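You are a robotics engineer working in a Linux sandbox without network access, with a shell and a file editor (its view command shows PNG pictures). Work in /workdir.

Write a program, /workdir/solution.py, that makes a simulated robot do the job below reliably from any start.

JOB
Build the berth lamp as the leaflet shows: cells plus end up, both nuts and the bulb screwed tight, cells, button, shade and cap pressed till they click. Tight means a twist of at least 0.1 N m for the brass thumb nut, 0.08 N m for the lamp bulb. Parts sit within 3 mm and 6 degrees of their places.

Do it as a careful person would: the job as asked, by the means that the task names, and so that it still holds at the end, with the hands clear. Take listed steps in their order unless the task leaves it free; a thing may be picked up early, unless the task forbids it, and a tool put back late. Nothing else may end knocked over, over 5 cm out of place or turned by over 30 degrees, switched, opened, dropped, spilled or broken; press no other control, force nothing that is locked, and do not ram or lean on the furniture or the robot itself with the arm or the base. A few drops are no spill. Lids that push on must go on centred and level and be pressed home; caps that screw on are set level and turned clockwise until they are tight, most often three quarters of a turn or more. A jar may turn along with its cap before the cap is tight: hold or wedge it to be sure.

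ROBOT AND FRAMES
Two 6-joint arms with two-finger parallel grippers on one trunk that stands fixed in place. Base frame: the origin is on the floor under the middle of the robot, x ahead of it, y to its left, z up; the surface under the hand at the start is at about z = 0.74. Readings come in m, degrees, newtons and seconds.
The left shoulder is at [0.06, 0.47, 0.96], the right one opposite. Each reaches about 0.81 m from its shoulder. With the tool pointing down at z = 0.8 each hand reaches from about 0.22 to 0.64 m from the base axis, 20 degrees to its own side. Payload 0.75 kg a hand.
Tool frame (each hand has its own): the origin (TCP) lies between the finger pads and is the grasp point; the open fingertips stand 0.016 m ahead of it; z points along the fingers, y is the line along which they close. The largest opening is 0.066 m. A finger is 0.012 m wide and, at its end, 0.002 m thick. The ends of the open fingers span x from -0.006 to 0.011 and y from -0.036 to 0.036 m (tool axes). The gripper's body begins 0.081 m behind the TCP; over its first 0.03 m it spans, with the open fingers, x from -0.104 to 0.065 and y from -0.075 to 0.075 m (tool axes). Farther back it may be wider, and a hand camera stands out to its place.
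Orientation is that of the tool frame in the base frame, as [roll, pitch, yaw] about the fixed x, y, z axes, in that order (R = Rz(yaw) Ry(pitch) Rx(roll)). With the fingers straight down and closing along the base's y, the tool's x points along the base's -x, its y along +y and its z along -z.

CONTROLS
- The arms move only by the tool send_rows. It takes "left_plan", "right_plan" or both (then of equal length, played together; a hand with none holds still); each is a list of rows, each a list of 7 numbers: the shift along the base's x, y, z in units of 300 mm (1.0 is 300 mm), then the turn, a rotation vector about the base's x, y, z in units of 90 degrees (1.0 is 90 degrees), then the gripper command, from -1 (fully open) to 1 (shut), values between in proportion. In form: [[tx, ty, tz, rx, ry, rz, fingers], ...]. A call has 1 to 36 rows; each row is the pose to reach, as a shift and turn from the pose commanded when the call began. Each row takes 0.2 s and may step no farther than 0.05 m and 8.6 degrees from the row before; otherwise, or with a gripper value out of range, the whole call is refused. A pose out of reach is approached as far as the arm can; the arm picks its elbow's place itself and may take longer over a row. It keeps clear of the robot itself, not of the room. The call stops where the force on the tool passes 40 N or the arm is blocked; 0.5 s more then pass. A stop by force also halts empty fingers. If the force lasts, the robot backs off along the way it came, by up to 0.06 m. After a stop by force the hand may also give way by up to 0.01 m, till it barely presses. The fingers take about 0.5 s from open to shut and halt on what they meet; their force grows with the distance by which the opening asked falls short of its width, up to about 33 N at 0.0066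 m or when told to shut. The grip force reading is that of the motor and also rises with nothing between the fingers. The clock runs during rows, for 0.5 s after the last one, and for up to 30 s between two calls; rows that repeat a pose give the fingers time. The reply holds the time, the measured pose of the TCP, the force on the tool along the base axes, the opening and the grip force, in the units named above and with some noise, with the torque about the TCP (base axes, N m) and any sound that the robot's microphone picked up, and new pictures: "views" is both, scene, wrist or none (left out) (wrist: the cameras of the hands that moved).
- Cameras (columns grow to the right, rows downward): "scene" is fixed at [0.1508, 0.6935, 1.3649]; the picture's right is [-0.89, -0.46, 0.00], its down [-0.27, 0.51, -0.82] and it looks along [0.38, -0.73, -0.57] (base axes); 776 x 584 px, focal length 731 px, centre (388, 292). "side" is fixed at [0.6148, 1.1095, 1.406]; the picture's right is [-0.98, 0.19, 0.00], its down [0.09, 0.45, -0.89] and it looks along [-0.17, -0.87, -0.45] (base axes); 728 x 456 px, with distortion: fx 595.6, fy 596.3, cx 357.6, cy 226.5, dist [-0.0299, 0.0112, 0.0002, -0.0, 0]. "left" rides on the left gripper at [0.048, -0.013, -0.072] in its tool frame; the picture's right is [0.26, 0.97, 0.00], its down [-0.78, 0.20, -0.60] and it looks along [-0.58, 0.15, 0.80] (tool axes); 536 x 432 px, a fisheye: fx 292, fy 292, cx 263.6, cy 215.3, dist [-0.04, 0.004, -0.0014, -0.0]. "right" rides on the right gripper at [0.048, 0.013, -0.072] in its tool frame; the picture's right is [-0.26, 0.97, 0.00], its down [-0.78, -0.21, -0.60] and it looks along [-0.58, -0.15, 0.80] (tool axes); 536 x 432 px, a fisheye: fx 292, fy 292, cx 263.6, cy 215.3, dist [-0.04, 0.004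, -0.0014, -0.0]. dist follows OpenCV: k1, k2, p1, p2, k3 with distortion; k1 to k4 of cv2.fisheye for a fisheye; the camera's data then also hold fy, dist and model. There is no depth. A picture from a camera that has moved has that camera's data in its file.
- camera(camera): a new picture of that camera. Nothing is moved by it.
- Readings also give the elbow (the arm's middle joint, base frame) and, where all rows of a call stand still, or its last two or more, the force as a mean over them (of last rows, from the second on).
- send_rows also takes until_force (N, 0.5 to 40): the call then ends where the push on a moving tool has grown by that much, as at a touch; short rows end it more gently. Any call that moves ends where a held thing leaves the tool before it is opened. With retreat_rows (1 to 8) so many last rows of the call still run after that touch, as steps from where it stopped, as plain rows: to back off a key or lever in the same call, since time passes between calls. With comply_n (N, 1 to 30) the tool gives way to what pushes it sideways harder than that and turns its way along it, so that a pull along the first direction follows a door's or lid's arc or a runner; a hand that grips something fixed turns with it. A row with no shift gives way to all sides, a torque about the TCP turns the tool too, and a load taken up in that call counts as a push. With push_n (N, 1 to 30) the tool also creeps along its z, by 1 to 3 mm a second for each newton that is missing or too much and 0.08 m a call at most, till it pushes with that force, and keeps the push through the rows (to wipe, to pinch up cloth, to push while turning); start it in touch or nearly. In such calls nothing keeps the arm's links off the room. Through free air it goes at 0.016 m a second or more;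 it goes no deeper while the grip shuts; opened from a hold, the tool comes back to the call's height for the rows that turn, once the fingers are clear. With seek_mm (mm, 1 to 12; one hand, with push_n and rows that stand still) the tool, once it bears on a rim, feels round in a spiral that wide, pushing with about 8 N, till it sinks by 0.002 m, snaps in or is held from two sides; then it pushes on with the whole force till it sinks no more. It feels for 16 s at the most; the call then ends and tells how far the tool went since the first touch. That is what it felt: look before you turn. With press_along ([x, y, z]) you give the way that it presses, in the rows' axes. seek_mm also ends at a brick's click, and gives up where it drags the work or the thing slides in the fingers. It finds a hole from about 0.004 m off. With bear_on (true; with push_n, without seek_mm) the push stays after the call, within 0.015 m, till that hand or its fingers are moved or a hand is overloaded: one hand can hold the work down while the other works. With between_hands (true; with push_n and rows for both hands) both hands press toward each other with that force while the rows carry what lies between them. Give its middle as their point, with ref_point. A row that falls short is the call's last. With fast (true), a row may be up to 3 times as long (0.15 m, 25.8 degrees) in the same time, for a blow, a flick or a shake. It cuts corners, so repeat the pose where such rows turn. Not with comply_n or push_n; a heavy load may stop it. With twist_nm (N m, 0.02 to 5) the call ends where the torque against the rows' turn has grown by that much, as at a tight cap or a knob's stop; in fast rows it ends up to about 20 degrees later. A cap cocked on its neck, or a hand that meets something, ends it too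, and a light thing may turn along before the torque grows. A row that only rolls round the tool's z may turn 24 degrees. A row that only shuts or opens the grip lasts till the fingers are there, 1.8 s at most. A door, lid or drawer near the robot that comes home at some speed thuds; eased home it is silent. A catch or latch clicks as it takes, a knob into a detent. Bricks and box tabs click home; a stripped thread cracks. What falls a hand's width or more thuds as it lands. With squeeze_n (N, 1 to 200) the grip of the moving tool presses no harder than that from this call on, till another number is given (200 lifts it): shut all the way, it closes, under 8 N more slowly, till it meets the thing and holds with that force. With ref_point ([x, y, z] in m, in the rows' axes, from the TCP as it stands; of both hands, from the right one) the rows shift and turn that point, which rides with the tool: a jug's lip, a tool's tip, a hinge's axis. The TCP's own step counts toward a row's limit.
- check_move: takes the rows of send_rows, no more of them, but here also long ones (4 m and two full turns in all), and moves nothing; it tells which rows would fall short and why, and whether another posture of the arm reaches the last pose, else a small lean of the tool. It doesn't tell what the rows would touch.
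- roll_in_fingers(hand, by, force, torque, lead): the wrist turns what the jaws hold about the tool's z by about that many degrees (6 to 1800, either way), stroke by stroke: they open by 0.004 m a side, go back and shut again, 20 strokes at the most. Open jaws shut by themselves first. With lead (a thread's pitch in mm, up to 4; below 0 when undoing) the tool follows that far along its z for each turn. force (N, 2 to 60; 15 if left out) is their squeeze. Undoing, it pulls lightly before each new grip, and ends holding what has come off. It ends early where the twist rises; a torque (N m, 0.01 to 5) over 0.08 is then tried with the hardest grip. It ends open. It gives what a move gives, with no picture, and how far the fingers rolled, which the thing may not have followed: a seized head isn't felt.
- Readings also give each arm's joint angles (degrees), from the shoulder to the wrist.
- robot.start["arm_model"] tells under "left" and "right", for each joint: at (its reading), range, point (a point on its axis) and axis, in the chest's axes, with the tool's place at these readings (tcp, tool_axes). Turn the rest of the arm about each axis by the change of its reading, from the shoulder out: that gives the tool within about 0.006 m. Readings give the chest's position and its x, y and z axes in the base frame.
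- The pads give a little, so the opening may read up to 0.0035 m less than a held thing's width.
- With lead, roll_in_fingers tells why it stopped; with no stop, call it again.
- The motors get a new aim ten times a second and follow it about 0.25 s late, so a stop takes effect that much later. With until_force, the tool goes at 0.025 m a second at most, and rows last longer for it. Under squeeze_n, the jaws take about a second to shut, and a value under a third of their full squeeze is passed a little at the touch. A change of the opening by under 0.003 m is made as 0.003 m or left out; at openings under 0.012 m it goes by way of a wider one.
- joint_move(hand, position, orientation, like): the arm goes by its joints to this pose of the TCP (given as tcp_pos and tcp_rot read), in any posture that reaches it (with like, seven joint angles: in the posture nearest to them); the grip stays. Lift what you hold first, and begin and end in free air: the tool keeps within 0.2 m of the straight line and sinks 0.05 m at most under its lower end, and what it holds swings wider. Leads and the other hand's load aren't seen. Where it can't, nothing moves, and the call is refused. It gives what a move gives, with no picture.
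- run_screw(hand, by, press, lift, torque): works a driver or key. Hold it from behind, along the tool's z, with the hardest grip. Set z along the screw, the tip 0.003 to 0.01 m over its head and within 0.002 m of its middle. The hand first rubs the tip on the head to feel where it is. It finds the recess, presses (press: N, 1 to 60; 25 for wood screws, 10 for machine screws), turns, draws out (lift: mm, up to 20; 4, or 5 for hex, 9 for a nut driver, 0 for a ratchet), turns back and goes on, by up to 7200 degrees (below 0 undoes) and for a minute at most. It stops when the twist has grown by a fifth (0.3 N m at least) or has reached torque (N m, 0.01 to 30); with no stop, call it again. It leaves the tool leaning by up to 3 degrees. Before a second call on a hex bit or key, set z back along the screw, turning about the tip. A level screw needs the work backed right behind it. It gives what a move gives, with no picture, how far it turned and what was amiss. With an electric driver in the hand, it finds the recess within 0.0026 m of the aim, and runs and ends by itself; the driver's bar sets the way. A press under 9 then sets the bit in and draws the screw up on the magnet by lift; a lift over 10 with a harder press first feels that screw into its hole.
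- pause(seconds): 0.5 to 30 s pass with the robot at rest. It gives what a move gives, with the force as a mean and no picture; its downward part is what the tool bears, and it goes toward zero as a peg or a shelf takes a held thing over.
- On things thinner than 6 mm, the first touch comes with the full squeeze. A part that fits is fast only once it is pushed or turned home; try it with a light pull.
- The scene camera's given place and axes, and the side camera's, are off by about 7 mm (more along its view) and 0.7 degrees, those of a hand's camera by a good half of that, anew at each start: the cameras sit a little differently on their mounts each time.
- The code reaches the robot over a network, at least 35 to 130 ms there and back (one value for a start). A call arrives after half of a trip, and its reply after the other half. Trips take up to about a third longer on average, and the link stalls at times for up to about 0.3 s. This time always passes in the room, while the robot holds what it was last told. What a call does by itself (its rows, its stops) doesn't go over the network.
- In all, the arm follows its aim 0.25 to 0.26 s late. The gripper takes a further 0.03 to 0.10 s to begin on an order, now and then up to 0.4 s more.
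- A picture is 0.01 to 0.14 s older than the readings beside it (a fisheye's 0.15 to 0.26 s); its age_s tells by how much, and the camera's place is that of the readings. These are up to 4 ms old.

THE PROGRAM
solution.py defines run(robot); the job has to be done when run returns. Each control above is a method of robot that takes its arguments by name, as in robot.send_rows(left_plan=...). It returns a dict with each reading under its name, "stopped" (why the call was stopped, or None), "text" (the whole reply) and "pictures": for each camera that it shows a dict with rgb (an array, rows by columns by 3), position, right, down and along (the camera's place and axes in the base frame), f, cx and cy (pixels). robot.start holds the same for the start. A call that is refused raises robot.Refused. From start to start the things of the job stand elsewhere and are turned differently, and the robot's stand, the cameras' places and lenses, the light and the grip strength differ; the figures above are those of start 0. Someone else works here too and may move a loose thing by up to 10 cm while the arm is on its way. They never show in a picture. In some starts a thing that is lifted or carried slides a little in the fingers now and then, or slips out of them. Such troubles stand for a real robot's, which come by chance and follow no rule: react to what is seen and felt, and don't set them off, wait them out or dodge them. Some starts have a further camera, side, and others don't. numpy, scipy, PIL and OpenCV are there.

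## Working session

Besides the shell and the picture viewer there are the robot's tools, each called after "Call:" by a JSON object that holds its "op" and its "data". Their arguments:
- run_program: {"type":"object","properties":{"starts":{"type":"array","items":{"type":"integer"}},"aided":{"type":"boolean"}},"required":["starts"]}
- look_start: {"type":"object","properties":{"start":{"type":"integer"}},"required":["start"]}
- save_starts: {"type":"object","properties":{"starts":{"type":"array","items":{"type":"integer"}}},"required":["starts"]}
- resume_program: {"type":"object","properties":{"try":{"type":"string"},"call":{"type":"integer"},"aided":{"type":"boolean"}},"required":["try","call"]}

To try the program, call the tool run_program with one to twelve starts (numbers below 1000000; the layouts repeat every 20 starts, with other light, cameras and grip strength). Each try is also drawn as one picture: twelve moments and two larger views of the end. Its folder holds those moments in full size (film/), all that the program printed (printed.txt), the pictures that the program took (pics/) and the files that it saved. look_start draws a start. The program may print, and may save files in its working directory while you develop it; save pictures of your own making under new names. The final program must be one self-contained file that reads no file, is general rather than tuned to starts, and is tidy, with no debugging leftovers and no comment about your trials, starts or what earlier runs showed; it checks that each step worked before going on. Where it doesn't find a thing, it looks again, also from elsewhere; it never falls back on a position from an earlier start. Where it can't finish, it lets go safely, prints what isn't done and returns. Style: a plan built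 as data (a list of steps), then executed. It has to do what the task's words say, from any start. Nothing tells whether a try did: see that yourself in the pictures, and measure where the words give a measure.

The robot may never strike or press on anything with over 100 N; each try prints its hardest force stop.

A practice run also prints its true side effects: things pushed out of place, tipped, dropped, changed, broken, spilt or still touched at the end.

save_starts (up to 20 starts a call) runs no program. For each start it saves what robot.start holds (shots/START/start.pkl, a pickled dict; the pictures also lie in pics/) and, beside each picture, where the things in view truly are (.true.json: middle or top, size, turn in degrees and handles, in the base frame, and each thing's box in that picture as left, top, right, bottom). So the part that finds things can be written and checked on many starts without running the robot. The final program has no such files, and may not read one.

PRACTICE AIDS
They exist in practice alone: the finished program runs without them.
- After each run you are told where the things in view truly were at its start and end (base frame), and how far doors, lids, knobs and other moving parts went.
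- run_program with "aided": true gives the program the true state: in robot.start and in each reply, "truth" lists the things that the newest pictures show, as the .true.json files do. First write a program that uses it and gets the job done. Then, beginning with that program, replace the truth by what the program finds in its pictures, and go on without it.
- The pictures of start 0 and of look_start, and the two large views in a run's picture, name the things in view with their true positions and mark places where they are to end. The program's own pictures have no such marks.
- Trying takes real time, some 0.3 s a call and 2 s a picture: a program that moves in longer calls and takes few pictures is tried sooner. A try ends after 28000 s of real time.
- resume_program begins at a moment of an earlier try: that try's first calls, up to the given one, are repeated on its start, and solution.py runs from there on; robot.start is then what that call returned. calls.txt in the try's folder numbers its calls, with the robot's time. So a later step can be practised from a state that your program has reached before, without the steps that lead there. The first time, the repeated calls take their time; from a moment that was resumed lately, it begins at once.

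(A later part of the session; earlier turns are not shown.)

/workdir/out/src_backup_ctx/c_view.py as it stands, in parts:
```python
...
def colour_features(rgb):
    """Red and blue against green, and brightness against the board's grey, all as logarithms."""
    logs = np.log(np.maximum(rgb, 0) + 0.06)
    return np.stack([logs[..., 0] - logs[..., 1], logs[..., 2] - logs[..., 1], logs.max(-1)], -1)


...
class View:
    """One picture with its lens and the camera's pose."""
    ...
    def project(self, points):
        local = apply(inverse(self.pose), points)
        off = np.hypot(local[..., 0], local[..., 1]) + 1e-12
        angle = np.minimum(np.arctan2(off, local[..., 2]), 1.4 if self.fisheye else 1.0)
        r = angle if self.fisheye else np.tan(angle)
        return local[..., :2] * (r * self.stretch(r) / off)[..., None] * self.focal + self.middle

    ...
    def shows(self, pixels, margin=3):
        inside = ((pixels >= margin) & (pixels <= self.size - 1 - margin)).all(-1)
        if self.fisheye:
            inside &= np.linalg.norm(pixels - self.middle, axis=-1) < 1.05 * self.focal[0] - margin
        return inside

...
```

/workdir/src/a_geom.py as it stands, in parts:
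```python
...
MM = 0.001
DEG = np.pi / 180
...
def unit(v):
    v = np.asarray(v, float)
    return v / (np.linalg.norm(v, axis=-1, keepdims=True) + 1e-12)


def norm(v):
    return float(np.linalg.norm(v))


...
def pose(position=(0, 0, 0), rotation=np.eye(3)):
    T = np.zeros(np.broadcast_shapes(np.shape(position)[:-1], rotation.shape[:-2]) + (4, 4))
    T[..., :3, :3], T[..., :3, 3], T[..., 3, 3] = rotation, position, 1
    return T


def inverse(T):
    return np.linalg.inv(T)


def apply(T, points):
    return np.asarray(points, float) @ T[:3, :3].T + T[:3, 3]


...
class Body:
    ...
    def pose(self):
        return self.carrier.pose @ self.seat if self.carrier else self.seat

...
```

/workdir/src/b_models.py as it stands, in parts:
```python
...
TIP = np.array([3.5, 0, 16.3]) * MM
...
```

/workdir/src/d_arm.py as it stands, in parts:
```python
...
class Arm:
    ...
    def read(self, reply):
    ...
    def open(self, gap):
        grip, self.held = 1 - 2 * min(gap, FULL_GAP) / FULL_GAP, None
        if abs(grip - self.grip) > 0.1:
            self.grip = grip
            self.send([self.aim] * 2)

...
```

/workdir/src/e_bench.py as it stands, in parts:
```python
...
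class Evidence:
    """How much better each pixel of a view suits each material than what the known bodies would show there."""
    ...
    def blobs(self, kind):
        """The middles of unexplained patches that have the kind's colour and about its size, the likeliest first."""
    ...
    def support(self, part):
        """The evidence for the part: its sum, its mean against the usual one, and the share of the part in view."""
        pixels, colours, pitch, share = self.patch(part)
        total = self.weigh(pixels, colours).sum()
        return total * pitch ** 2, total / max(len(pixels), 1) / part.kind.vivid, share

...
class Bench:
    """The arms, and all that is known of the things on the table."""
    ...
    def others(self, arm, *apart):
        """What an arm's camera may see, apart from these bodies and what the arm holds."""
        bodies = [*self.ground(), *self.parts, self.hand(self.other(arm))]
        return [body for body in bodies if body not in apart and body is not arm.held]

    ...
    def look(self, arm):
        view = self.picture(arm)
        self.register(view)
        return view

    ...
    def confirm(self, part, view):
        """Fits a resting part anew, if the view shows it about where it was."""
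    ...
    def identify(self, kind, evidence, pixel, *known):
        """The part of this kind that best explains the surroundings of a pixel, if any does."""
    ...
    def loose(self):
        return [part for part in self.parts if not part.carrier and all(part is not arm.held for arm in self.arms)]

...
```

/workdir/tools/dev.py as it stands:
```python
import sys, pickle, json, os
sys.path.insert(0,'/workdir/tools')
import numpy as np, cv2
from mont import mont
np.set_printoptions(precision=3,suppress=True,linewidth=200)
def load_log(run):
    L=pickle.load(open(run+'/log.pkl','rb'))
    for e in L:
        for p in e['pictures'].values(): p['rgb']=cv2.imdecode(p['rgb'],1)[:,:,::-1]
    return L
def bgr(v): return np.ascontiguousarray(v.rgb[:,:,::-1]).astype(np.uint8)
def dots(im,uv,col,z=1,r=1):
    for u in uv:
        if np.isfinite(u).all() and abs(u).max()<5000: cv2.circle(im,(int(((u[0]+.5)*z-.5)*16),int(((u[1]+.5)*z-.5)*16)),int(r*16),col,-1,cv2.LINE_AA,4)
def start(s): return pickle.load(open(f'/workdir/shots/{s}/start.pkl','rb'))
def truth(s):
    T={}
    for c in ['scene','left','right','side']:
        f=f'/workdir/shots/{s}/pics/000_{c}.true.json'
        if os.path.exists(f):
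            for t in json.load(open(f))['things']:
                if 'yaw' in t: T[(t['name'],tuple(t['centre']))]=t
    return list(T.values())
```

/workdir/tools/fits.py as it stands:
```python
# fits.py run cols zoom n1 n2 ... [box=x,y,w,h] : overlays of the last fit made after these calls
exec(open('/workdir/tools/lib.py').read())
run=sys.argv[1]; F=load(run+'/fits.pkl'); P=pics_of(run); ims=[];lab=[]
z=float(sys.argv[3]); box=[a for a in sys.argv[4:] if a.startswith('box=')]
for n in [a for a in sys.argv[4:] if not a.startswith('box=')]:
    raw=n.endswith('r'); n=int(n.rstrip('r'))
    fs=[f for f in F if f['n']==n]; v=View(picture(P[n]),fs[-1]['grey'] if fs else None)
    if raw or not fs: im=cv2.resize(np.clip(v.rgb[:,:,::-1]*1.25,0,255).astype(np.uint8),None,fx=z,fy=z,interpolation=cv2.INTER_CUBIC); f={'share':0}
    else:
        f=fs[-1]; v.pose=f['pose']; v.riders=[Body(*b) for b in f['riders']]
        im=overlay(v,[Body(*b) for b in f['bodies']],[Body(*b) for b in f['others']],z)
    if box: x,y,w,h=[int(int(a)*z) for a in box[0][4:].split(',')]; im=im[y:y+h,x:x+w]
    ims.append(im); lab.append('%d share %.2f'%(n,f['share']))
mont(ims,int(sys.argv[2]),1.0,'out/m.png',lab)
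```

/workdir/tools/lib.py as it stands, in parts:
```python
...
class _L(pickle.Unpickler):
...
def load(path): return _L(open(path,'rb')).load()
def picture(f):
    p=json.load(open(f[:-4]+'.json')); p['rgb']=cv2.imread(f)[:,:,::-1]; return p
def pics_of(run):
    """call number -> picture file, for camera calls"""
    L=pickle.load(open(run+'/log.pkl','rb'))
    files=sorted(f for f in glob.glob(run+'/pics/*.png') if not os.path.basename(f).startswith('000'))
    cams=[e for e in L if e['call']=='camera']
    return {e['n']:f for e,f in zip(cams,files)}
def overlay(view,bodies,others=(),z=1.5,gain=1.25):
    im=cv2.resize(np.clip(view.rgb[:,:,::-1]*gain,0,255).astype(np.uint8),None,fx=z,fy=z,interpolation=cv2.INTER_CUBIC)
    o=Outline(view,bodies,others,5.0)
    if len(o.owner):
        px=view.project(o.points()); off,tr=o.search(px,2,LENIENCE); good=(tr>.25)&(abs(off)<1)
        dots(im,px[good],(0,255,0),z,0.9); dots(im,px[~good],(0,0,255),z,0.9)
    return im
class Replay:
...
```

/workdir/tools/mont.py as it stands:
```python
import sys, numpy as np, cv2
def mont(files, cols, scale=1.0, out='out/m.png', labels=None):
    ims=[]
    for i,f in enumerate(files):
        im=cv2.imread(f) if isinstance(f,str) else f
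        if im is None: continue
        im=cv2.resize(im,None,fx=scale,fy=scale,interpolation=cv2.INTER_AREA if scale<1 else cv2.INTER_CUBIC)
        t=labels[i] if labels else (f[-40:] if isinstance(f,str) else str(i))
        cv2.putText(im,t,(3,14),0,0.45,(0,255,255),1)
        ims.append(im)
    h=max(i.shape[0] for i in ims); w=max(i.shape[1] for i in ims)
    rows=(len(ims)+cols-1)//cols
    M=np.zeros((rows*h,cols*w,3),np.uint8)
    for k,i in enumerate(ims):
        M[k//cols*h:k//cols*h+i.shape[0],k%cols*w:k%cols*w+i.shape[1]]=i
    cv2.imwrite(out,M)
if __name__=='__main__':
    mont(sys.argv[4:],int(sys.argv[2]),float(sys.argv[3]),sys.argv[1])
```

```bash
cd /workdir && python tools/fits.py runs/024_start10 3 0.9 30 148 162 141 143 159r && echo ok
```

```text
ok
```

View /workdir/out/m.png

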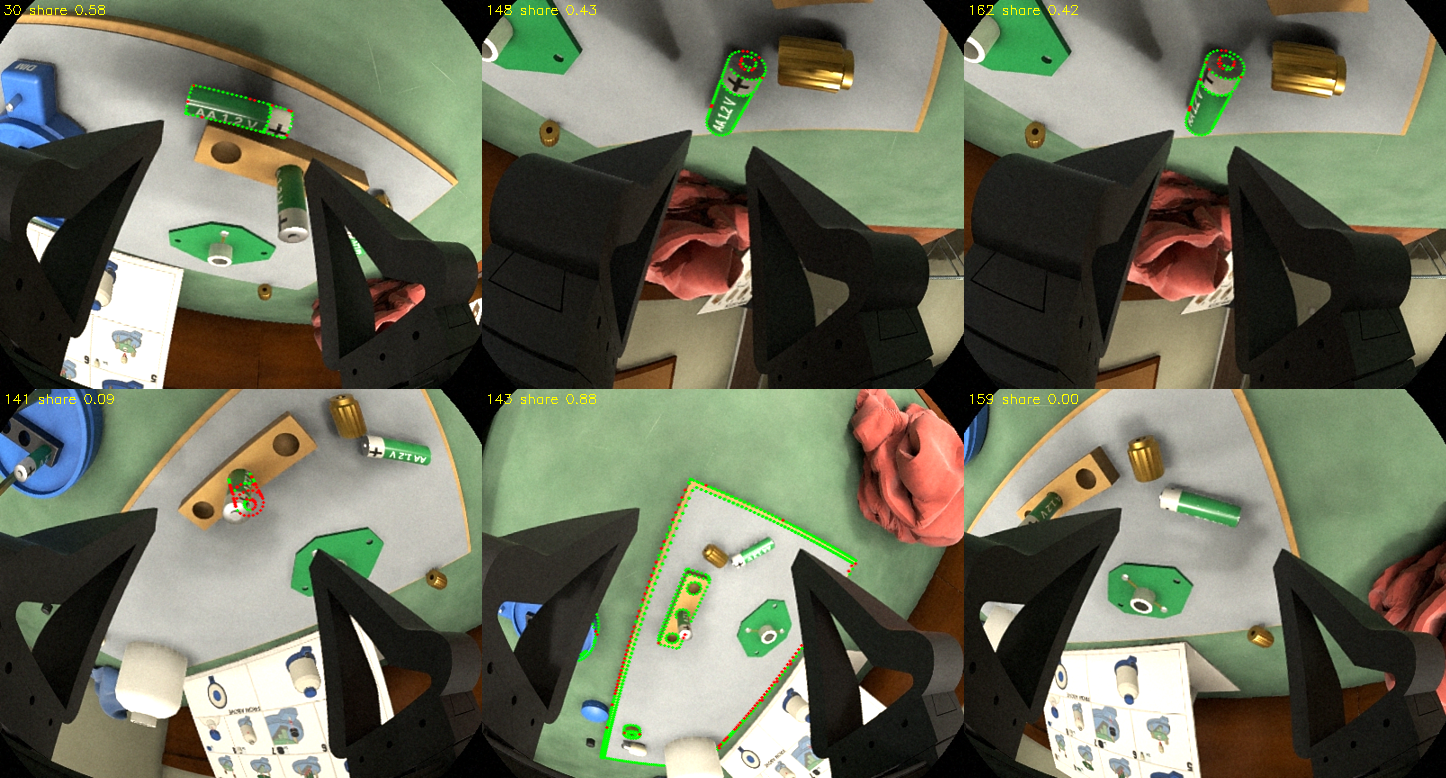

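```bash
cd /workdir && cat tools/lib.py | head -40; cat tools/relook.py
```

```text
import sys, os, pickle, json, glob
sys.path.insert(0,'/workdir/tools')
import numpy as np, cv2
from mont import mont
from dev import dots, bgr, start, truth
_F=['a_geom','b_models','palette','c_view','d_arm','e_bench']+[os.path.basename(f)[:-3] for f in sorted(glob.glob('/workdir/src/[f-y]_*.py'))]
exec(''.join(open('/workdir/src/%s.py'%f).read() for f in _F))
np.set_printoptions(precision=2,suppress=True,linewidth=200)
U=np.repeat([MM,DEG],3)
class _L(pickle.Unpickler):
    def persistent_load(s, name): return None if name == 'REC' else globals()[name]
def load(path): return _L(open(path,'rb')).load()
def picture(f):
    p=json.load(open(f[:-4]+'.json')); p['rgb']=cv2.imread(f)[:,:,::-1]; return p
def pics_of(run):
    """call number -> picture file, for camera calls"""
    L=pickle.load(open(run+'/log.pkl','rb'))
    files=sorted(f for f in glob.glob(run+'/pics/*.png') if not os.path.basename(f).startswith('000'))
    cams=[e for e in L if e['call']=='camera']
    return {e['n']:f for e,f in zip(cams,files)}
def overlay(view,bodies,others=(),z=1.5,gain=1.25):
    im=cv2.resize(np.clip(view.rgb[:,:,::-1]*gain,0,255).astype(np.uint8),None,fx=z,fy=z,interpolation=cv2.INTER_CUBIC)
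    o=Outline(view,bodies,others,5.0)
    if len(o.owner):
        px=view.project(o.points()); off,tr=o.search(px,2,LENIENCE); good=(tr>.25)&(abs(off)<1)
        dots(im,px[good],(0,255,0),z,0.9); dots(im,px[~good],(0,0,255),z,0.9)
    return im
class Replay:
    def __init__(s,run):
        s.L={e['n']:e for e in pickle.load(open(run+'/log.pkl','rb'))}; s.P=pics_of(run); s.n=0
        s.start=start(int(run.split('start')[-1])%20) if os.path.exists('/workdir/shots/%s/start.pkl'%run.split('start')[-1]) else None
    def camera(s,camera): return {'pictures':{camera:picture(s.P[s.n])}}
# relook.py run cols zoom box n... : replays look + fit_load with the present code
exec(open('/workdir/tools/lib.py').read())
import io
run=sys.argv[1]; K=load(run+'/looks.pkl'); R=Replay(run); z=float(sys.argv[3]); x,y,w,h=[int(int(a)*z) for a in sys.argv[4].split(',')]; ims=[];lab=[]
for n in map(int,sys.argv[5:]):
    b=_L(io.BytesIO(K[n][0])).load(); b.robot=R; R.n=n; arm=b.arms[K[n][1]=='right']
    v=b.picture(arm); f=b.register(v); s='%d reg %.2f %s/%s'%(n,f.share,f.hits.astype(int),f.edges)
    bodies=[b.foot]
    if arm.held:
        h0=arm.in_hand; g=b.fit_load(v,1.0,2.0); bodies.append(arm.held); v.riders=v.riders[:1]
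        s+=' load %.2f'%g.share; print(s,'in hand',arm.in_hand[:3,3]/MM,arm.in_hand[:3,2]/DEG,'on foot',apply(inverse(b.foot.pose),arm.held.place)/MM,'sd',np.sqrt(np.diag(g.covariance(arm.held)))/U)
    else: print(s)
    ims.append(overlay(v,bodies,[o for o in b.others(arm) if o not in bodies],z)[y:y+h,x:x+w]); lab.append(s)
mont(ims,int(sys.argv[2]),1.0,'out/m.png',lab)
```

```bash
cd /workdir && cat > tools/tips.py <<'E'
# tips.py run look_n call_n... : where the fingertips were against the nearest loose part
exec(open('/workdir/tools/lib.py').read())
import io
run=sys.argv[1]; K=load(run+'/looks.pkl'); R=Replay(run)
for n in map(int,sys.argv[2:]):
    b=_L(io.BytesIO(K[n][0])).load(); b.robot=R; R.n=n; arm=b.arms[K[n][1]=='right']
    v=b.look(arm); p=min(b.loose(),key=lambda p:norm(p.middle-apply(arm.tool,TIP))); b.confirm(p,v)
    print(n,p.kind.name,p.middle/MM,'axis',p.pose[:3,2])
    for k in range(n+1,n+9):
        r=R.L[k]
        if r['call']=='camera': break
        arm.read(r); T=arm.tool
        c=np.array([[-1.3,0,16.3],[8.8,0,16.3]])*MM
        print('  ',k,'part mid in tool',apply(inverse(T),p.middle)/MM,'tip corners z',apply(T,c)[:,2]/MM,'gap %.1f'%(arm.gap/MM),'F',r[arm.side+'_contact_force'],'q',arm.q/DEG)
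        if r['args'].get('squeeze_n'): break
E
python tools/tips.py runs/024_start10 30 148 162
```

```text
30 cell [459.4   52.54 758.36] axis [-0.1   1.   -0.01]
   31 part mid in tool [11.13 -0.01 41.3 ] tip corners z [785.7  783.13] gap 60.6 F [-0.9, 1.9, -0.7] q [ 51.02  47.36  66.92 -12.2   55.74  61.32]
   32 part mid in tool [ 7.43  1.52 23.12] tip corners z [767.26 764.6 ] gap 60.3 F [0.6, -0.1, 2.6] q [ 51.09  49.1   67.5  -12.91  52.9   62.5 ]
   33 part mid in tool [ 9.45  4.05 22.4 ] tip corners z [767.26 764.51] gap 60.6 F [2.9, -3.3, 4.6] q [ 51.07  49.16  67.5  -13.13  51.99  62.53]
   34 part mid in tool [ 7.1   3.63 22.62] tip corners z [766.77 764.08] gap 60.6 F [-1.5, 1.4, 2.6] q [ 51.21  49.16  67.52 -12.96  52.39  62.53]
   35 part mid in tool [ 8.1   3.89 23.08] tip corners z [767.49 764.75] gap 60.6 F [-7.1, 7.8, 1.0] q [ 51.31  49.37  67.   -13.37  52.92  62.72]
   36 part mid in tool [ 9.9   4.6  22.45] tip corners z [767.35 764.62] gap 60.3 F [-4.3, 5.2, 7.3] q [ 51.24  49.96  65.86 -13.38  53.77  62.63]
   37 part mid in tool [ 7.85  5.69 20.96] tip corners z [765.35 762.64] gap 0.0 F [-4.4, 6.0, 3.8] q [ 51.41  50.2   65.77 -13.32  53.69  62.62]
148 cell [527.52 182.95 758.8 ] axis [-0.63 -0.78  0.  ]
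   149 part mid in tool [17.76 -2.44 31.82] tip corners z [782.91 776.5 ] gap 24.2 F [1.2, -1.4, -0.8] q [ 46.06  51.96  67.39 -38.81  70.4  112.13]
   150 part mid in tool [ 9.19  1.91 21.25] tip corners z [769.3  762.88] gap 24.2 F [4.5, -6.6, 3.5] q [ 46.04  53.81  66.59 -39.41  68.99 113.43]
   151 part mid in tool [ 9.73  3.99 21.08] tip corners z [769.57 763.13] gap 24.2 F [-0.1, 1.3, 3.0] q [ 46.04  53.71  66.82 -39.88  68.32 113.21]
   152 part mid in tool [ 9.79  3.11 21.09] tip corners z [769.58 763.14] gap 24.2 F [-2.5, 3.1, 3.5] q [ 46.02  53.7   66.8  -39.73  68.51 112.72]
   153 part mid in tool [11.73  3.64 22.42] tip corners z [771.87 765.41] gap 0.0 F [-2.7, 2.2, 4.6] q [ 46.02  53.54  66.74 -39.91  68.71 112.81]
162 cell [531.64 179.33 758.86] axis [-0.62 -0.78  0.01]
   163 part mid in tool [19.74 -0.77 32.66] tip corners z [784.86 778.45] gap 24.2 F [-6.6, 5.4, 0.0] q [ 45.85  53.02  64.79 -38.6   71.3  111.04]
   164 part mid in tool [11.78  4.45 23.02] tip corners z [772.43 765.99] gap 24.2 F [2.1, -2.7, 6.1] q [ 45.9   55.05  63.44 -39.21  70.37 112.3 ]
   165 part mid in tool [11.79  5.72 23.01] tip corners z [772.44 765.99] gap 24.2 F [-5.4, 4.5, 10.1] q [ 45.89  55.29  62.97 -39.23  70.49 111.91]
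   166 part mid in tool [11.81  5.88 22.98] tip corners z [772.44 766.  ] gap 0.0 F [1.0, -2.5, 8.7] q [ 45.89  55.31  62.92 -39.23  70.51 112.  ]
```

```bash
cd /workdir && cat > tools/idn.py <<'E'
# idn.py run KIND x,y,z(mm, my frame; or 'known') n... : replays identify around a point, printing the candidates
exec(open('/workdir/tools/lib.py').read())
import io
run=sys.argv[1]; K=load(run+'/looks.pkl'); R=Replay(run); kind=globals()[sys.argv[2]]; at=np.array(eval(sys.argv[3]))*MM; ims=[];lab=[]
_refit=Bench.refit; C=[]
def refit(s,part,views,*a):
    p0=part.middle; f=_refit(s,part,views,*a); C.append((part,f.share,p0)); return f
Bench.refit=refit
for n in map(int,sys.argv[4:]):
    b=_L(io.BytesIO(K[n][0])).load(); b.robot=R; R.n=n; arm=b.arms[K[n][1]=='right']
    v=b.look(arm); b.parts=[p for p in b.parts if not(p.kind is kind and norm(p.middle-at)<.025)]
    E=Evidence(v,b.others(arm)); px=v.project(at); C.clear()
    bl=E.blobs(kind); print(n,'pixel',px,'dist %.0f'%(norm(at-v.eye)/MM),'down %.0f'%(np.arcsin(unit(v.eye-at)[2])/DEG),'blobs',np.array(bl[:6]).round().tolist())
    if not v.shows(px): continue
    best=b.identify(kind,E,px)
    for p,e,p0 in C:
        t,m,sh=E.support(p); print('    ',p.middle/MM,'tilt %.0f'%(p.tilt/DEG),'edges %.2f total %.0f mean %.2f share %.2f merit %.2f'%(e,t,m,sh,p.merit),'*'*(p is best))
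    p=best or max(C,key=lambda c:c[0].merit)[0]; z=3; r=int(1.6*v.focal[0]*kind.reach/norm(at-v.eye))+12; z=190/r
    im=overlay(v,[p],b.others(arm),z); x,y=(px*z).astype(int); im=cv2.copyMakeBorder(im,190,190,190,190,0)
    ims.append(im[y:y+380,x:x+380]); lab.append('%d %s'%(n,bool(best)))
mont(ims,4,1.0,'out/m.png',lab)
E
grep -m6 "survey" runs/024_start10/detail.txt; python tools/idn.py runs/024_start10 CELL 484,84,779 27 30 141 143 145 159
```

```text
[15 22s] survey [479.46 108.62 752.  ] missing ['shade cap', 'lamp shade', 'lamp bulb', 'cell', 'button']
[18 38s] survey [ 479.46 -251.38  752.  ] missing ['lamp shade', 'cell']
[20 42s] survey [389.46 -21.38 752.  ] missing ['lamp shade']
[22 45s] survey [ 389.46 -121.38  752.  ] missing ['lamp shade']
[106 228s] survey [481.06  89.69 754.99] missing ['cell']
[143 283s] survey [483.95  83.65 752.12] missing ['cell']
27 pixel [323.3  195.55] dist 168 down 46 blobs [[336.0, 193.0]]
     [483.99  90.87 777.21] tilt 0 edges 0.72 total 1445 mean 0.73 share 0.80 merit 0.53 
     [490.12  94.14 758.61] tilt 90 edges 0.14 total 422 mean 0.27 share 0.71 merit 0.04 
     [482.3   90.18 777.19] tilt 180 edges 0.27 total 1021 mean 0.49 share 0.80 merit 0.13 
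     [484.79  91.73 758.69] tilt 90 edges 0.09 total 88 mean 0.05 share 0.72 merit 0.00 
     [488.18  97.83 758.53] tilt 90 edges 0.15 total 392 mean 0.22 share 0.77 merit 0.03 
     [495.04  90.15 758.75] tilt 90 edges 0.28 total 457 mean 0.45 share 0.47 merit 0.13 
     [481.06  89.68 780.09] tilt 0 edges 0.78 total 1479 mean 0.69 share 0.82 merit 0.53 *
     [484.97  91.52 779.88] tilt 14 edges 0.15 total 1036 mean 0.43 share 0.82 merit 0.07 
     [477.38  86.65 779.66] tilt 15 edges 0.20 total 978 mean 0.50 share 0.90 merit 0.10 
30 pixel [309.03 214.78] dist 133 down 39 blobs [[326.0, 214.0]]
     [484.49  91.91 777.32] tilt 0 edges 0.55 total 2594 mean 0.75 share 0.83 merit 0.41 
     [470.53  84.02 776.95] tilt 180 edges 0.28 total 1298 mean 0.29 share 0.94 merit 0.08 
     [496.11 101.15 758.66] tilt 90 edges 0.20 total 1358 mean 0.83 share 0.56 merit 0.17 
     [497.54 100.65 758.46] tilt 90 edges 0.19 total 1273 mean 0.99 share 0.46 merit 0.19 
     [491.86  97.69 758.7 ] tilt 90 edges 0.09 total 812 mean 0.47 share 0.59 merit 0.04 
     [492.54  96.59 758.7 ] tilt 90 edges 0.03 total 877 mean 0.62 share 0.47 merit 0.02 
     [481.34  89.78 780.13] tilt 0 edges 0.73 total 2589 mean 0.66 share 0.88 merit 0.48 *
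     [479.97  92.68 779.31] tilt 13 edges 0.20 total 1870 mean 0.62 share 0.66 merit 0.12 
     [483.07  90.66 778.08] tilt 12 edges 0.41 total 2402 mean 0.63 share 0.83 merit 0.26 
141 pixel [262.82 120.79] dist 157 down 57 blobs [[267.0, 106.0]]
     [482.08  87.96 777.17] tilt 0 edges 0.64 total 431 mean 0.19 share 0.91 merit 0.12 
     [478.68  84.74 758.63] tilt 90 edges 0.08 total -902 mean -0.58 share 0.55 merit -0.05 
     [481.54  88.75 777.16] tilt 180 edges 0.25 total -54 mean -0.02 share 0.92 merit -0.01 
     [480.92  86.46 758.65] tilt 90 edges 0.07 total -653 mean -0.54 share 0.43 merit -0.04 
     [473.07  74.25 758.7 ] tilt 90 edges 0.02 total -1069 mean -0.61 share 0.61 merit -0.01 
     [476.89  81.73 758.67] tilt 90 edges 0.10 total -1144 mean -0.67 share 0.58 merit -0.07 
     [480.98  89.39 780.08] tilt 0 edges 0.62 total 456 mean 0.19 share 0.91 merit 0.12 
     [477.81  91.95 779.53] tilt 13 edges 0.12 total -145 mean -0.08 share 0.94 merit -0.01 
     [480.61  92.76 780.06] tilt 14 edges 0.09 total -62 mean -0.03 share 0.92 merit -0.00 
143 pixel [224.6  262.76] dist 292 down 53 blobs []
     [482.18  87.02 777.11] tilt 0 edges 0.65 total -10 mean -0.02 share 0.88 merit -0.01 
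     [478.14  83.79 758.71] tilt 90 edges 0.00 total -253 mean -0.53 share 0.55 merit -0.00 
     [477.83  83.94 758.69] tilt 90 edges 0.03 total -291 mean -0.61 share 0.54 merit -0.02 
     [485.45  85.9  758.71] tilt 90 edges 0.00 total -159 mean -0.55 share 0.33 merit -0.00 
     [480.71  90.18 777.07] tilt 180 edges 0.26 total -90 mean -0.13 share 0.86 merit -0.03 
     [475.02  83.51 758.69] tilt 90 edges 0.04 total -242 mean -0.49 share 0.55 merit -0.02 
     [481.17  89.13 780.09] tilt 0 edges 0.62 total -22 mean -0.03 share 0.88 merit -0.02 
     [479.39  92.84 779.55] tilt 13 edges 0.33 total -94 mean -0.16 share 0.89 merit -0.05 
     [482.01  92.15 779.55] tilt 12 edges 0.20 total -126 mean -0.19 share 0.88 merit -0.04 
145 pixel [ 86.84 143.7 ] dist 193 down 37 blobs []
     [484.34  81.46 777.1 ] tilt 0 edges 0.00 total 0 mean 0.00 share 0.00 merit 0.00 
     [484.34  81.46 777.1 ] tilt 180 edges 0.00 total 0 mean 0.00 share 0.00 merit 0.00 
     [487.67  56.85 758.71] tilt 90 edges 0.00 total 0 mean 0.00 share 0.00 merit 0.00 
     [487.67  56.85 758.71] tilt 90 edges 0.00 total 0 mean 0.00 share 0.00 merit 0.00 
     [487.67  56.85 758.71] tilt 90 edges 0.00 total 0 mean 0.00 share 0.00 merit 0.00 
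     [487.67  56.85 758.71] tilt 90 edges 0.00 total 0 mean 0.00 share 0.00 merit 0.00 
     [480.82  89.3  780.09] tilt 0 edges 0.00 total 0 mean 0.00 share 0.00 merit 0.00 
     [483.89  86.17 779.55] tilt 14 edges 0.00 total 0 mean 0.00 share 0.00 merit 0.00 
     [485.2   89.26 779.55] tilt 14 edges 0.00 total 0 mean 0.00 share 0.00 merit 0.00 
159 pixel [ 87.8  141.97] dist 193 down 37 blobs [[270.0, 143.0]]
     [488.02  71.94 758.72] tilt 90 edges 0.20 total 23 mean 0.24 share 0.05 merit 0.05 
     [489.52  73.88 758.72] tilt 90 edges 0.20 total 18 mean 0.16 share 0.06 merit 0.03 
     [484.34  81.48 777.1 ] tilt 0 edges 0.00 total 0 mean 0.00 share 0.00 merit 0.00 
     [484.34  81.48 777.1 ] tilt 180 edges 0.00 total 0 mean 0.00 share 0.00 merit 0.00 
     [487.62  57.13 758.71] tilt 90 edges 0.00 total 0 mean 0.00 share 0.00 merit 0.00 
     [487.62  57.13 758.71] tilt 90 edges 0.00 total 0 mean 0.00 share 0.00 merit 0.00 
     [480.82  89.29 780.11] tilt 0 edges 0.00 total 0 mean 0.00 share 0.00 merit 0.00 
     [483.89  86.17 779.57] tilt 14 edges 0.00 total 0 mean 0.00 share 0.00 merit 0.00 
     [485.2   89.25 779.57] tilt 14 edges 0.00 total 0 mean 0.00 share 0.00 merit 0.00 
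```

View /workdir/out/m.png

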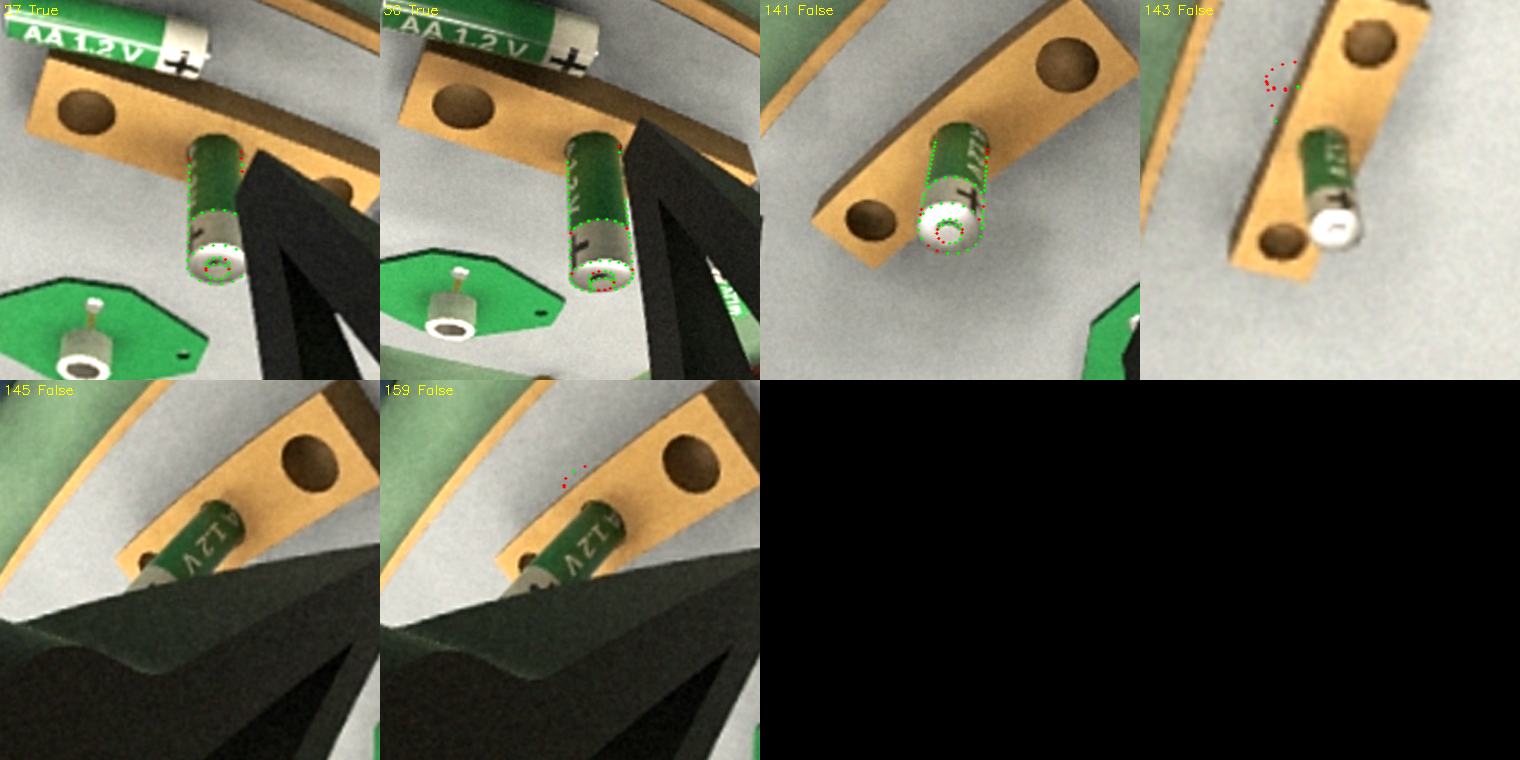

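```bash
cd /workdir && cat src/palette.py; grep -n "inspect\|survey" runs/024_start12/detail.txt | cut -c1-150 | awk -F'[][ ]' '$2<30 || ($2>916 && $2<975)'
```

```text
MAT_TO_GREY = np.array([0.64, 0.79, 0.62])
# Each material's shades: the middle and the scatter of its colour features.
PALETTE = [
    (GREY, (0.00, 0.00, -0.70), (0.040, 0.050, 0.20)), (GREY, (0.00, 0.00, -0.32), (0.031, 0.039, 0.24)),
    (GREY, (0.00, 0.00, 0.06), (0.031, 0.039, 0.24)), (MAT, (-0.15, -0.21, -1.00), (0.040, 0.045, 0.20)),
    (MAT, (-0.17, -0.22, -0.53), (0.031, 0.039, 0.24)), (MAT, (-0.19, -0.22, -0.16), (0.031, 0.039, 0.24)),
    (WOOD, (0.17, -0.55, -1.10), (0.060, 0.120, 0.24)), (WOOD, (0.23, -0.51, -0.54), (0.070, 0.150, 0.27)),
    (WOOD, (0.25, -0.45, 0.13), (0.035, 0.047, 0.24)), (WOOD, (0.21, -0.36, 0.17), (0.034, 0.057, 0.24)),
    (BLUE, (-0.29, 0.37, -0.98), (0.090, 0.090, 0.24)), (BLUE, (-0.43, 0.49, -0.43), (0.140, 0.090, 0.27)),
    (BLUE, (-0.33, 0.44, 0.23), (0.075, 0.055, 0.24)), (BLUE, (-0.46, 0.53, 0.26), (0.057, 0.042, 0.24)),
    (GREEN, (-0.55, -0.45, -0.25), (0.160, 0.090, 0.32)), (GREEN, (-0.92, -0.56, -0.08), (0.070, 0.045, 0.24)),
    (GREEN, (-0.77, -0.50, -0.15), (0.073, 0.039, 0.24)), (WHITE, (-0.05, -0.17, -0.19), (0.076, 0.041, 0.24)),
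    (WHITE, (0.04, -0.08, 0.16), (0.031, 0.039, 0.24)), (WHITE, (0.03, -0.04, 0.57), (0.031, 0.039, 0.24)),
    (CREAM, (0.05, -0.23, -0.02), (0.031, 0.044, 0.39)), (CREAM, (0.05, -0.16, 0.53), (0.031, 0.039, 0.24)),
    (BRASS, (-0.20, -0.11, -0.85), (0.135, 0.161, 0.24)), (BRASS, (0.08, -0.52, -0.67), (0.073, 0.271, 0.27)),
    (BRASS, (0.21, -0.70, -0.11), (0.063, 0.217, 0.47)), (BRASS, (0.12, -0.40, 0.60), (0.050, 0.120, 0.20)),
    (DARK, (-0.01, -0.11, -1.63), (0.083, 0.102, 0.48)), (DARK, (0.01, -0.04, -1.00), (0.035, 0.045, 0.20)),
    (STEEL, (0.01, -0.15, -0.70), (0.065, 0.050, 0.30)), (STEEL, (0.04, -0.09, -0.05), (0.031, 0.050, 0.30)),
    (HOLE, (0.05, -0.20, -1.70), (0.150, 0.200, 0.45))]
2:[15 22s] survey [478.77 213.21 752.  ] missing ['shade cap', 'lamp bulb', 'cell', 'button']
4:[18 38s] survey [ 478.77 -146.79  752.  ] missing ['lamp bulb', 'cell', 'button']
6:[21 48s] survey [388.77  83.21 752.  ] missing ['lamp bulb']
8:[24 58s] survey [388.77 -16.79 752.  ] missing ['lamp bulb', 'button']
10:[27 69s] inspect lamp foot True [553.99  33.12 788.44] tilt 1 moved [ 0.06 -0.    0.01]
13:[29 72s] inspect cell False [487.89 116.25 758.72] tilt 90 moved [0. 0. 0.]
743:[920 1526s] survey [478.77 213.22 751.96] missing ['button']
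745:[924 1536s] survey [ 478.77 -146.78  751.96] missing ['button']
747:[927 1546s] survey [388.77  83.22 751.96] missing ['button']
749:[930 1555s] survey [388.77 -16.78 751.96] missing ['button']
751:[933 1564s] survey [458.77 363.22 751.96] missing ['button']
753:[936 1572s] survey [ 458.77 -296.78  751.96] missing ['button']
755:[939 1582s] survey [638.77 283.22 751.96] missing ['button']
757:[942 1593s] survey [ 638.77 -216.78  751.96] missing ['button']
759:[945 1603s] survey [308.77 253.22 751.96] missing ['button']
761:[948 1610s] survey [ 308.77 -186.78  751.96] missing ['button']
763:[951 1620s] survey [618.77  73.22 751.96] missing []
765:[954 1633s] inspect button False [ 518.49 -115.76  761.76] tilt 90 moved [0. 0. 0.]
767:[956 1636s] survey [ 511.03 -118.66  761.76] missing ['button']
769:[958 1641s] survey [618.77  -6.78 751.96] missing []
771:[961 1652s] inspect button False [302.49 297.52 749.72] tilt 90 moved [0. 0. 0.]
773:[963 1656s] survey [306.53 304.43 749.72] missing ['button']
775:[965 1659s] survey [308.77 453.22 751.96] missing ['button']
777:[968 1668s] survey [ 308.77 -386.78  751.96] missing ['button']
780:[973 1680s] survey [478.77 213.22 751.97] missing ['button']
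```

```bash
cd /workdir && python tools/idn.py runs/024_start12 BUTTON 517,-119,760 18 21 24 924 930 942 951 954 956 | grep -v "merit -\|merit 0.0"
```

```text
18 pixel [314.35 275.67] dist 332 down 50 blobs [[312.0, 273.0], [203.0, 288.0], [358.0, 209.0]]
     [ 515.5  -120.63  761.75] tilt 90 edges 0.65 total 135 mean 0.35 share 1.00 merit 0.23 
     [ 517.61 -121.44  761.78] tilt 90 edges 0.52 total 143 mean 0.37 share 1.00 merit 0.19 
     [ 517.31 -120.58  761.79] tilt 90 edges 0.68 total 144 mean 0.34 share 1.00 merit 0.23 
     [ 517.66 -121.19  761.76] tilt 90 edges 0.69 total 140 mean 0.33 share 1.00 merit 0.23 
     [ 517.43 -120.92  761.83] tilt 90 edges 0.62 total 137 mean 0.31 share 1.00 merit 0.19 
     [ 517.89 -119.87  761.83] tilt 90 edges 0.64 total 122 mean 0.27 share 1.00 merit 0.18 
21 pixel [107.61 323.47] dist 468 down 32 blobs [[111.0, 322.0]]
     [ 513.94 -114.63  761.86] tilt 90 edges 0.65 total 126 mean 0.60 share 1.00 merit 0.39 
     [ 512.83 -114.65  761.81] tilt 90 edges 0.57 total 124 mean 0.63 share 1.00 merit 0.35 
     [ 516.58 -116.99  760.06] tilt 0 edges 0.83 total 125 mean 0.50 share 1.00 merit 0.42 
     [ 515.98 -116.59  760.12] tilt 180 edges 0.93 total 124 mean 0.50 share 1.00 merit 0.46 
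     [ 515.02 -115.14  761.83] tilt 90 edges 0.79 total 123 mean 0.56 share 1.00 merit 0.44 *
     [ 514.4  -114.94  761.81] tilt 90 edges 0.96 total 121 mean 0.48 share 1.00 merit 0.47 
24 pixel [214.84 337.74] dist 374 down 43 blobs [[216.0, 335.0]]
     [ 515.72 -118.98  761.79] tilt 90 edges 0.72 total 149 mean 0.46 share 1.00 merit 0.33 
     [ 514.98 -119.37  761.77] tilt 90 edges 0.67 total 154 mean 0.48 share 1.00 merit 0.32 
     [ 515.85 -119.06  761.8 ] tilt 90 edges 0.73 total 149 mean 0.45 share 1.00 merit 0.33 
     [ 514.88 -118.74  761.74] tilt 90 edges 0.59 total 150 mean 0.45 share 1.00 merit 0.27 
     [ 517.46 -119.16  760.01] tilt 180 edges 0.97 total 151 mean 0.39 share 1.00 merit 0.38 
     [ 518.48 -119.18  759.99] tilt 0 edges 0.90 total 148 mean 0.38 share 1.00 merit 0.34 
924 pixel [313.07 288.35] dist 331 down 49 blobs [[119.0, 112.0], [243.0, 345.0], [164.0, 50.0], [211.0, 307.0]]
930 pixel [212.53 338.88] dist 377 down 42 blobs [[310.0, 241.0], [243.0, 243.0], [354.0, 241.0], [367.0, 179.0]]
942 pixel [426.33 288.2 ] dist 361 down 44 blobs []
951 pixel [116.96 109.01] dist 384 down 40 blobs []
954 pixel [260.42 118.75] dist 149 down 59 blobs [[437.0, 68.0], [384.0, 21.0], [418.0, 49.0]]
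956 pixel [301.31 247.06] dist 317 down 55 blobs [[59.0, 156.0], [265.0, 309.0], [285.0, 308.0], [295.0, 326.0], [413.0, 28.0], [96.0, 149.0]]
```

```bash
cd /workdir && python - <<'E'
exec(open('/workdir/tools/lib.py').read())
P=pics_of('runs/024_start12'); ims=[];lab=[]
for n,(x,y) in {18:(314,276),24:(215,338),924:(313,288),954:(260,119),956:(301,247)}.items():
    im=cv2.imread(P[n]); r=50 if n!=954 else 90
    ims.append(cv2.resize(im[y-r:y+r,x-r:x+r],(300,300),interpolation=cv2.INTER_CUBIC)); lab.append(str(n))
    K=[f for f in load('runs/024_start12/fits.pkl') if f['n']==n] if n in (18,954) else None
    if K:
        v=View(picture(P[n]),K[0]['grey']); print(n,K[0]['grey'])
        for dy in range(-12,13,6): print([colour_features(v.image[y+dy*(1+(n==954)),x+dx]).round(2).tolist() for dx in (-5,0,5)])
mont(ims,5,1.0,'out/m.png',lab)
E
```

```text
18 [153.62 156.7  154.71]
[[-0.009999999776482582, 0.009999999776482582, 0.029999999329447746], [-0.019999999552965164, 0.009999999776482582, 0.03999999910593033], [-0.009999999776482582, 0.009999999776482582, 0.07000000029802322]]
[[-0.029999999329447746, 0.0, -1.7000000476837158], [-0.009999999776482582, -0.009999999776482582, -1.5099999904632568], [-0.019999999552965164, 0.0, -0.5799999833106995]]
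[[-0.0, -0.009999999776482582, -1.4600000381469727], [0.019999999552965164, 0.0, -0.46000000834465027], [0.019999999552965164, -0.0, -0.5600000023841858]]
[[0.009999999776482582, -0.009999999776482582, -0.7799999713897705], [0.029999999329447746, -0.009999999776482582, -0.7099999785423279], [0.019999999552965164, -0.009999999776482582, -0.75]]
[[-0.009999999776482582, 0.0, 0.03999999910593033], [-0.0, 0.009999999776482582, -0.07000000029802322], [-0.0, 0.0, 0.07999999821186066]]
954 [137.2  141.   138.93]
[[-0.30000001192092896, 0.44999998807907104, -0.25999999046325684], [-0.28999999165534973, 0.4399999976158142, -0.25], [-0.27000001072883606, 0.44999998807907104, -0.2800000011920929]]
[[-0.3700000047683716, 0.5099999904632568, -0.9399999976158142], [-0.3700000047683716, 0.49000000953674316, -1.4700000286102295], [-0.46000000834465027, 0.5, -1.0499999523162842]]
[[0.009999999776482582, -0.029999999329447746, -1.3200000524520874], [-0.0, -0.09000000357627869, -1.399999976158142], [0.05999999865889549, -0.009999999776482582, -1.7799999713897705]]
[[-0.7099999785423279, -0.41999998688697815, -1.3799999952316284], [-1.0099999904632568, -0.550000011920929, -1.409999966621399], [-1.090000033378601, -0.47999998927116394, -1.340000033378601]]
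[[-0.5699999928474426, 0.12999999523162842, -1.2400000095367432], [-1.0, 0.07999999821186066, -1.1699999570846558], [-0.9300000071525574, 0.03999999910593033, -1.159999966621399]]
```

View /workdir/out/m.png

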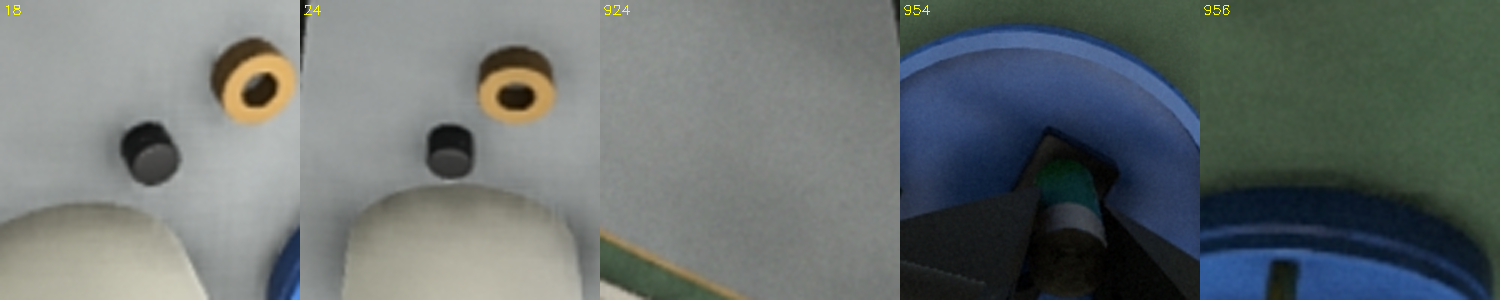

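```bash
cd /workdir && for r in 024_start9 024_start11 024_start12 024_start13 019_start2 019_start3; do echo $r $(ls runs/$r/pics/*.png | wc -l) $(grep -c camera runs/$r/calls.txt); done; ls runs/024_start12/pics/*.png | sed 's/.*\///' | tr '\n' ' ' | cut -c1-900; echo; grep -n camera runs/024_start12/calls.txt | head -12 | cut -c1-100; cat runs/024_start12/pics/009_left.json | head -c 700; du -sh runs; df -h . | tail -1
```

```text
024_start9 141 137
024_start11 149 145
024_start12 229 225
024_start13 145 141
019_start2 143 139
019_start3 116 112
000_left.png 000_right.png 000_scene.png 000_side.png 001_scene.png 009_left.png 011_left.png 013_right.png 016_right.png 018_left.png 022_right.png 026_left.png 030_right.png 036_left.png 038_left.png 041_left.png 045_left.png 055_left.png 058_left.png 069_left.png 071_left.png 097_left.png 1002_left.png 1005_right.png 1008_left.png 1011_right.png 1014_left.png 1017_right.png 1019_right.png 101_left.png 1021_right.png 1024_left.png 1027_left.png 1029_left.png 1032_right.png 1037_left.png 1040_right.png 1043_left.png 1046_right.png 1048_right.png 1050_right.png 1053_left.png 1056_right.png 105_left.png 1060_left.png 1063_right.png 1066_left.png 1069_right.png 1072_left.png 1075_right.png 1077_right.png 1079_right.png 1082_left.png 1084_left.png 1086_left.png 1089_right.png 1095_left.png 1098_right.png 1101_left.png 1104_right.png 1106_right.png 1108_right.png 110_left.png 1111_left.png 1

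1:1 0.1 s camera
7:7 12.3 s camera
9:9 14.3 s camera
11:11 15.8 s camera
13:13 17.4 s camera
15:15 22.2 s camera
18:18 37.7 s camera
21:21 48.1 s camera
24:24 58.1 s camera
27:27 69.2 s camera
29:29 72.1 s camera
31:31 76.8 s camera
{"position": [0.2283, 0.4071, 1.0728], "right": [-0.256, 0.9667, -0.0045], "down": [0.771, 0.2069, 0.6023], "along": [0.5831, 0.1507, -0.7983], "f": 292.0, "cx": 263.6, "cy": 215.3, "fy": 292.0, "dist": [-0.04, 0.004, -0.0014, -0.0], "model": "fisheye", "age_s": 0.177}1.4G	runs
/dev/vda        252G  3.5G   78G   5% /
```

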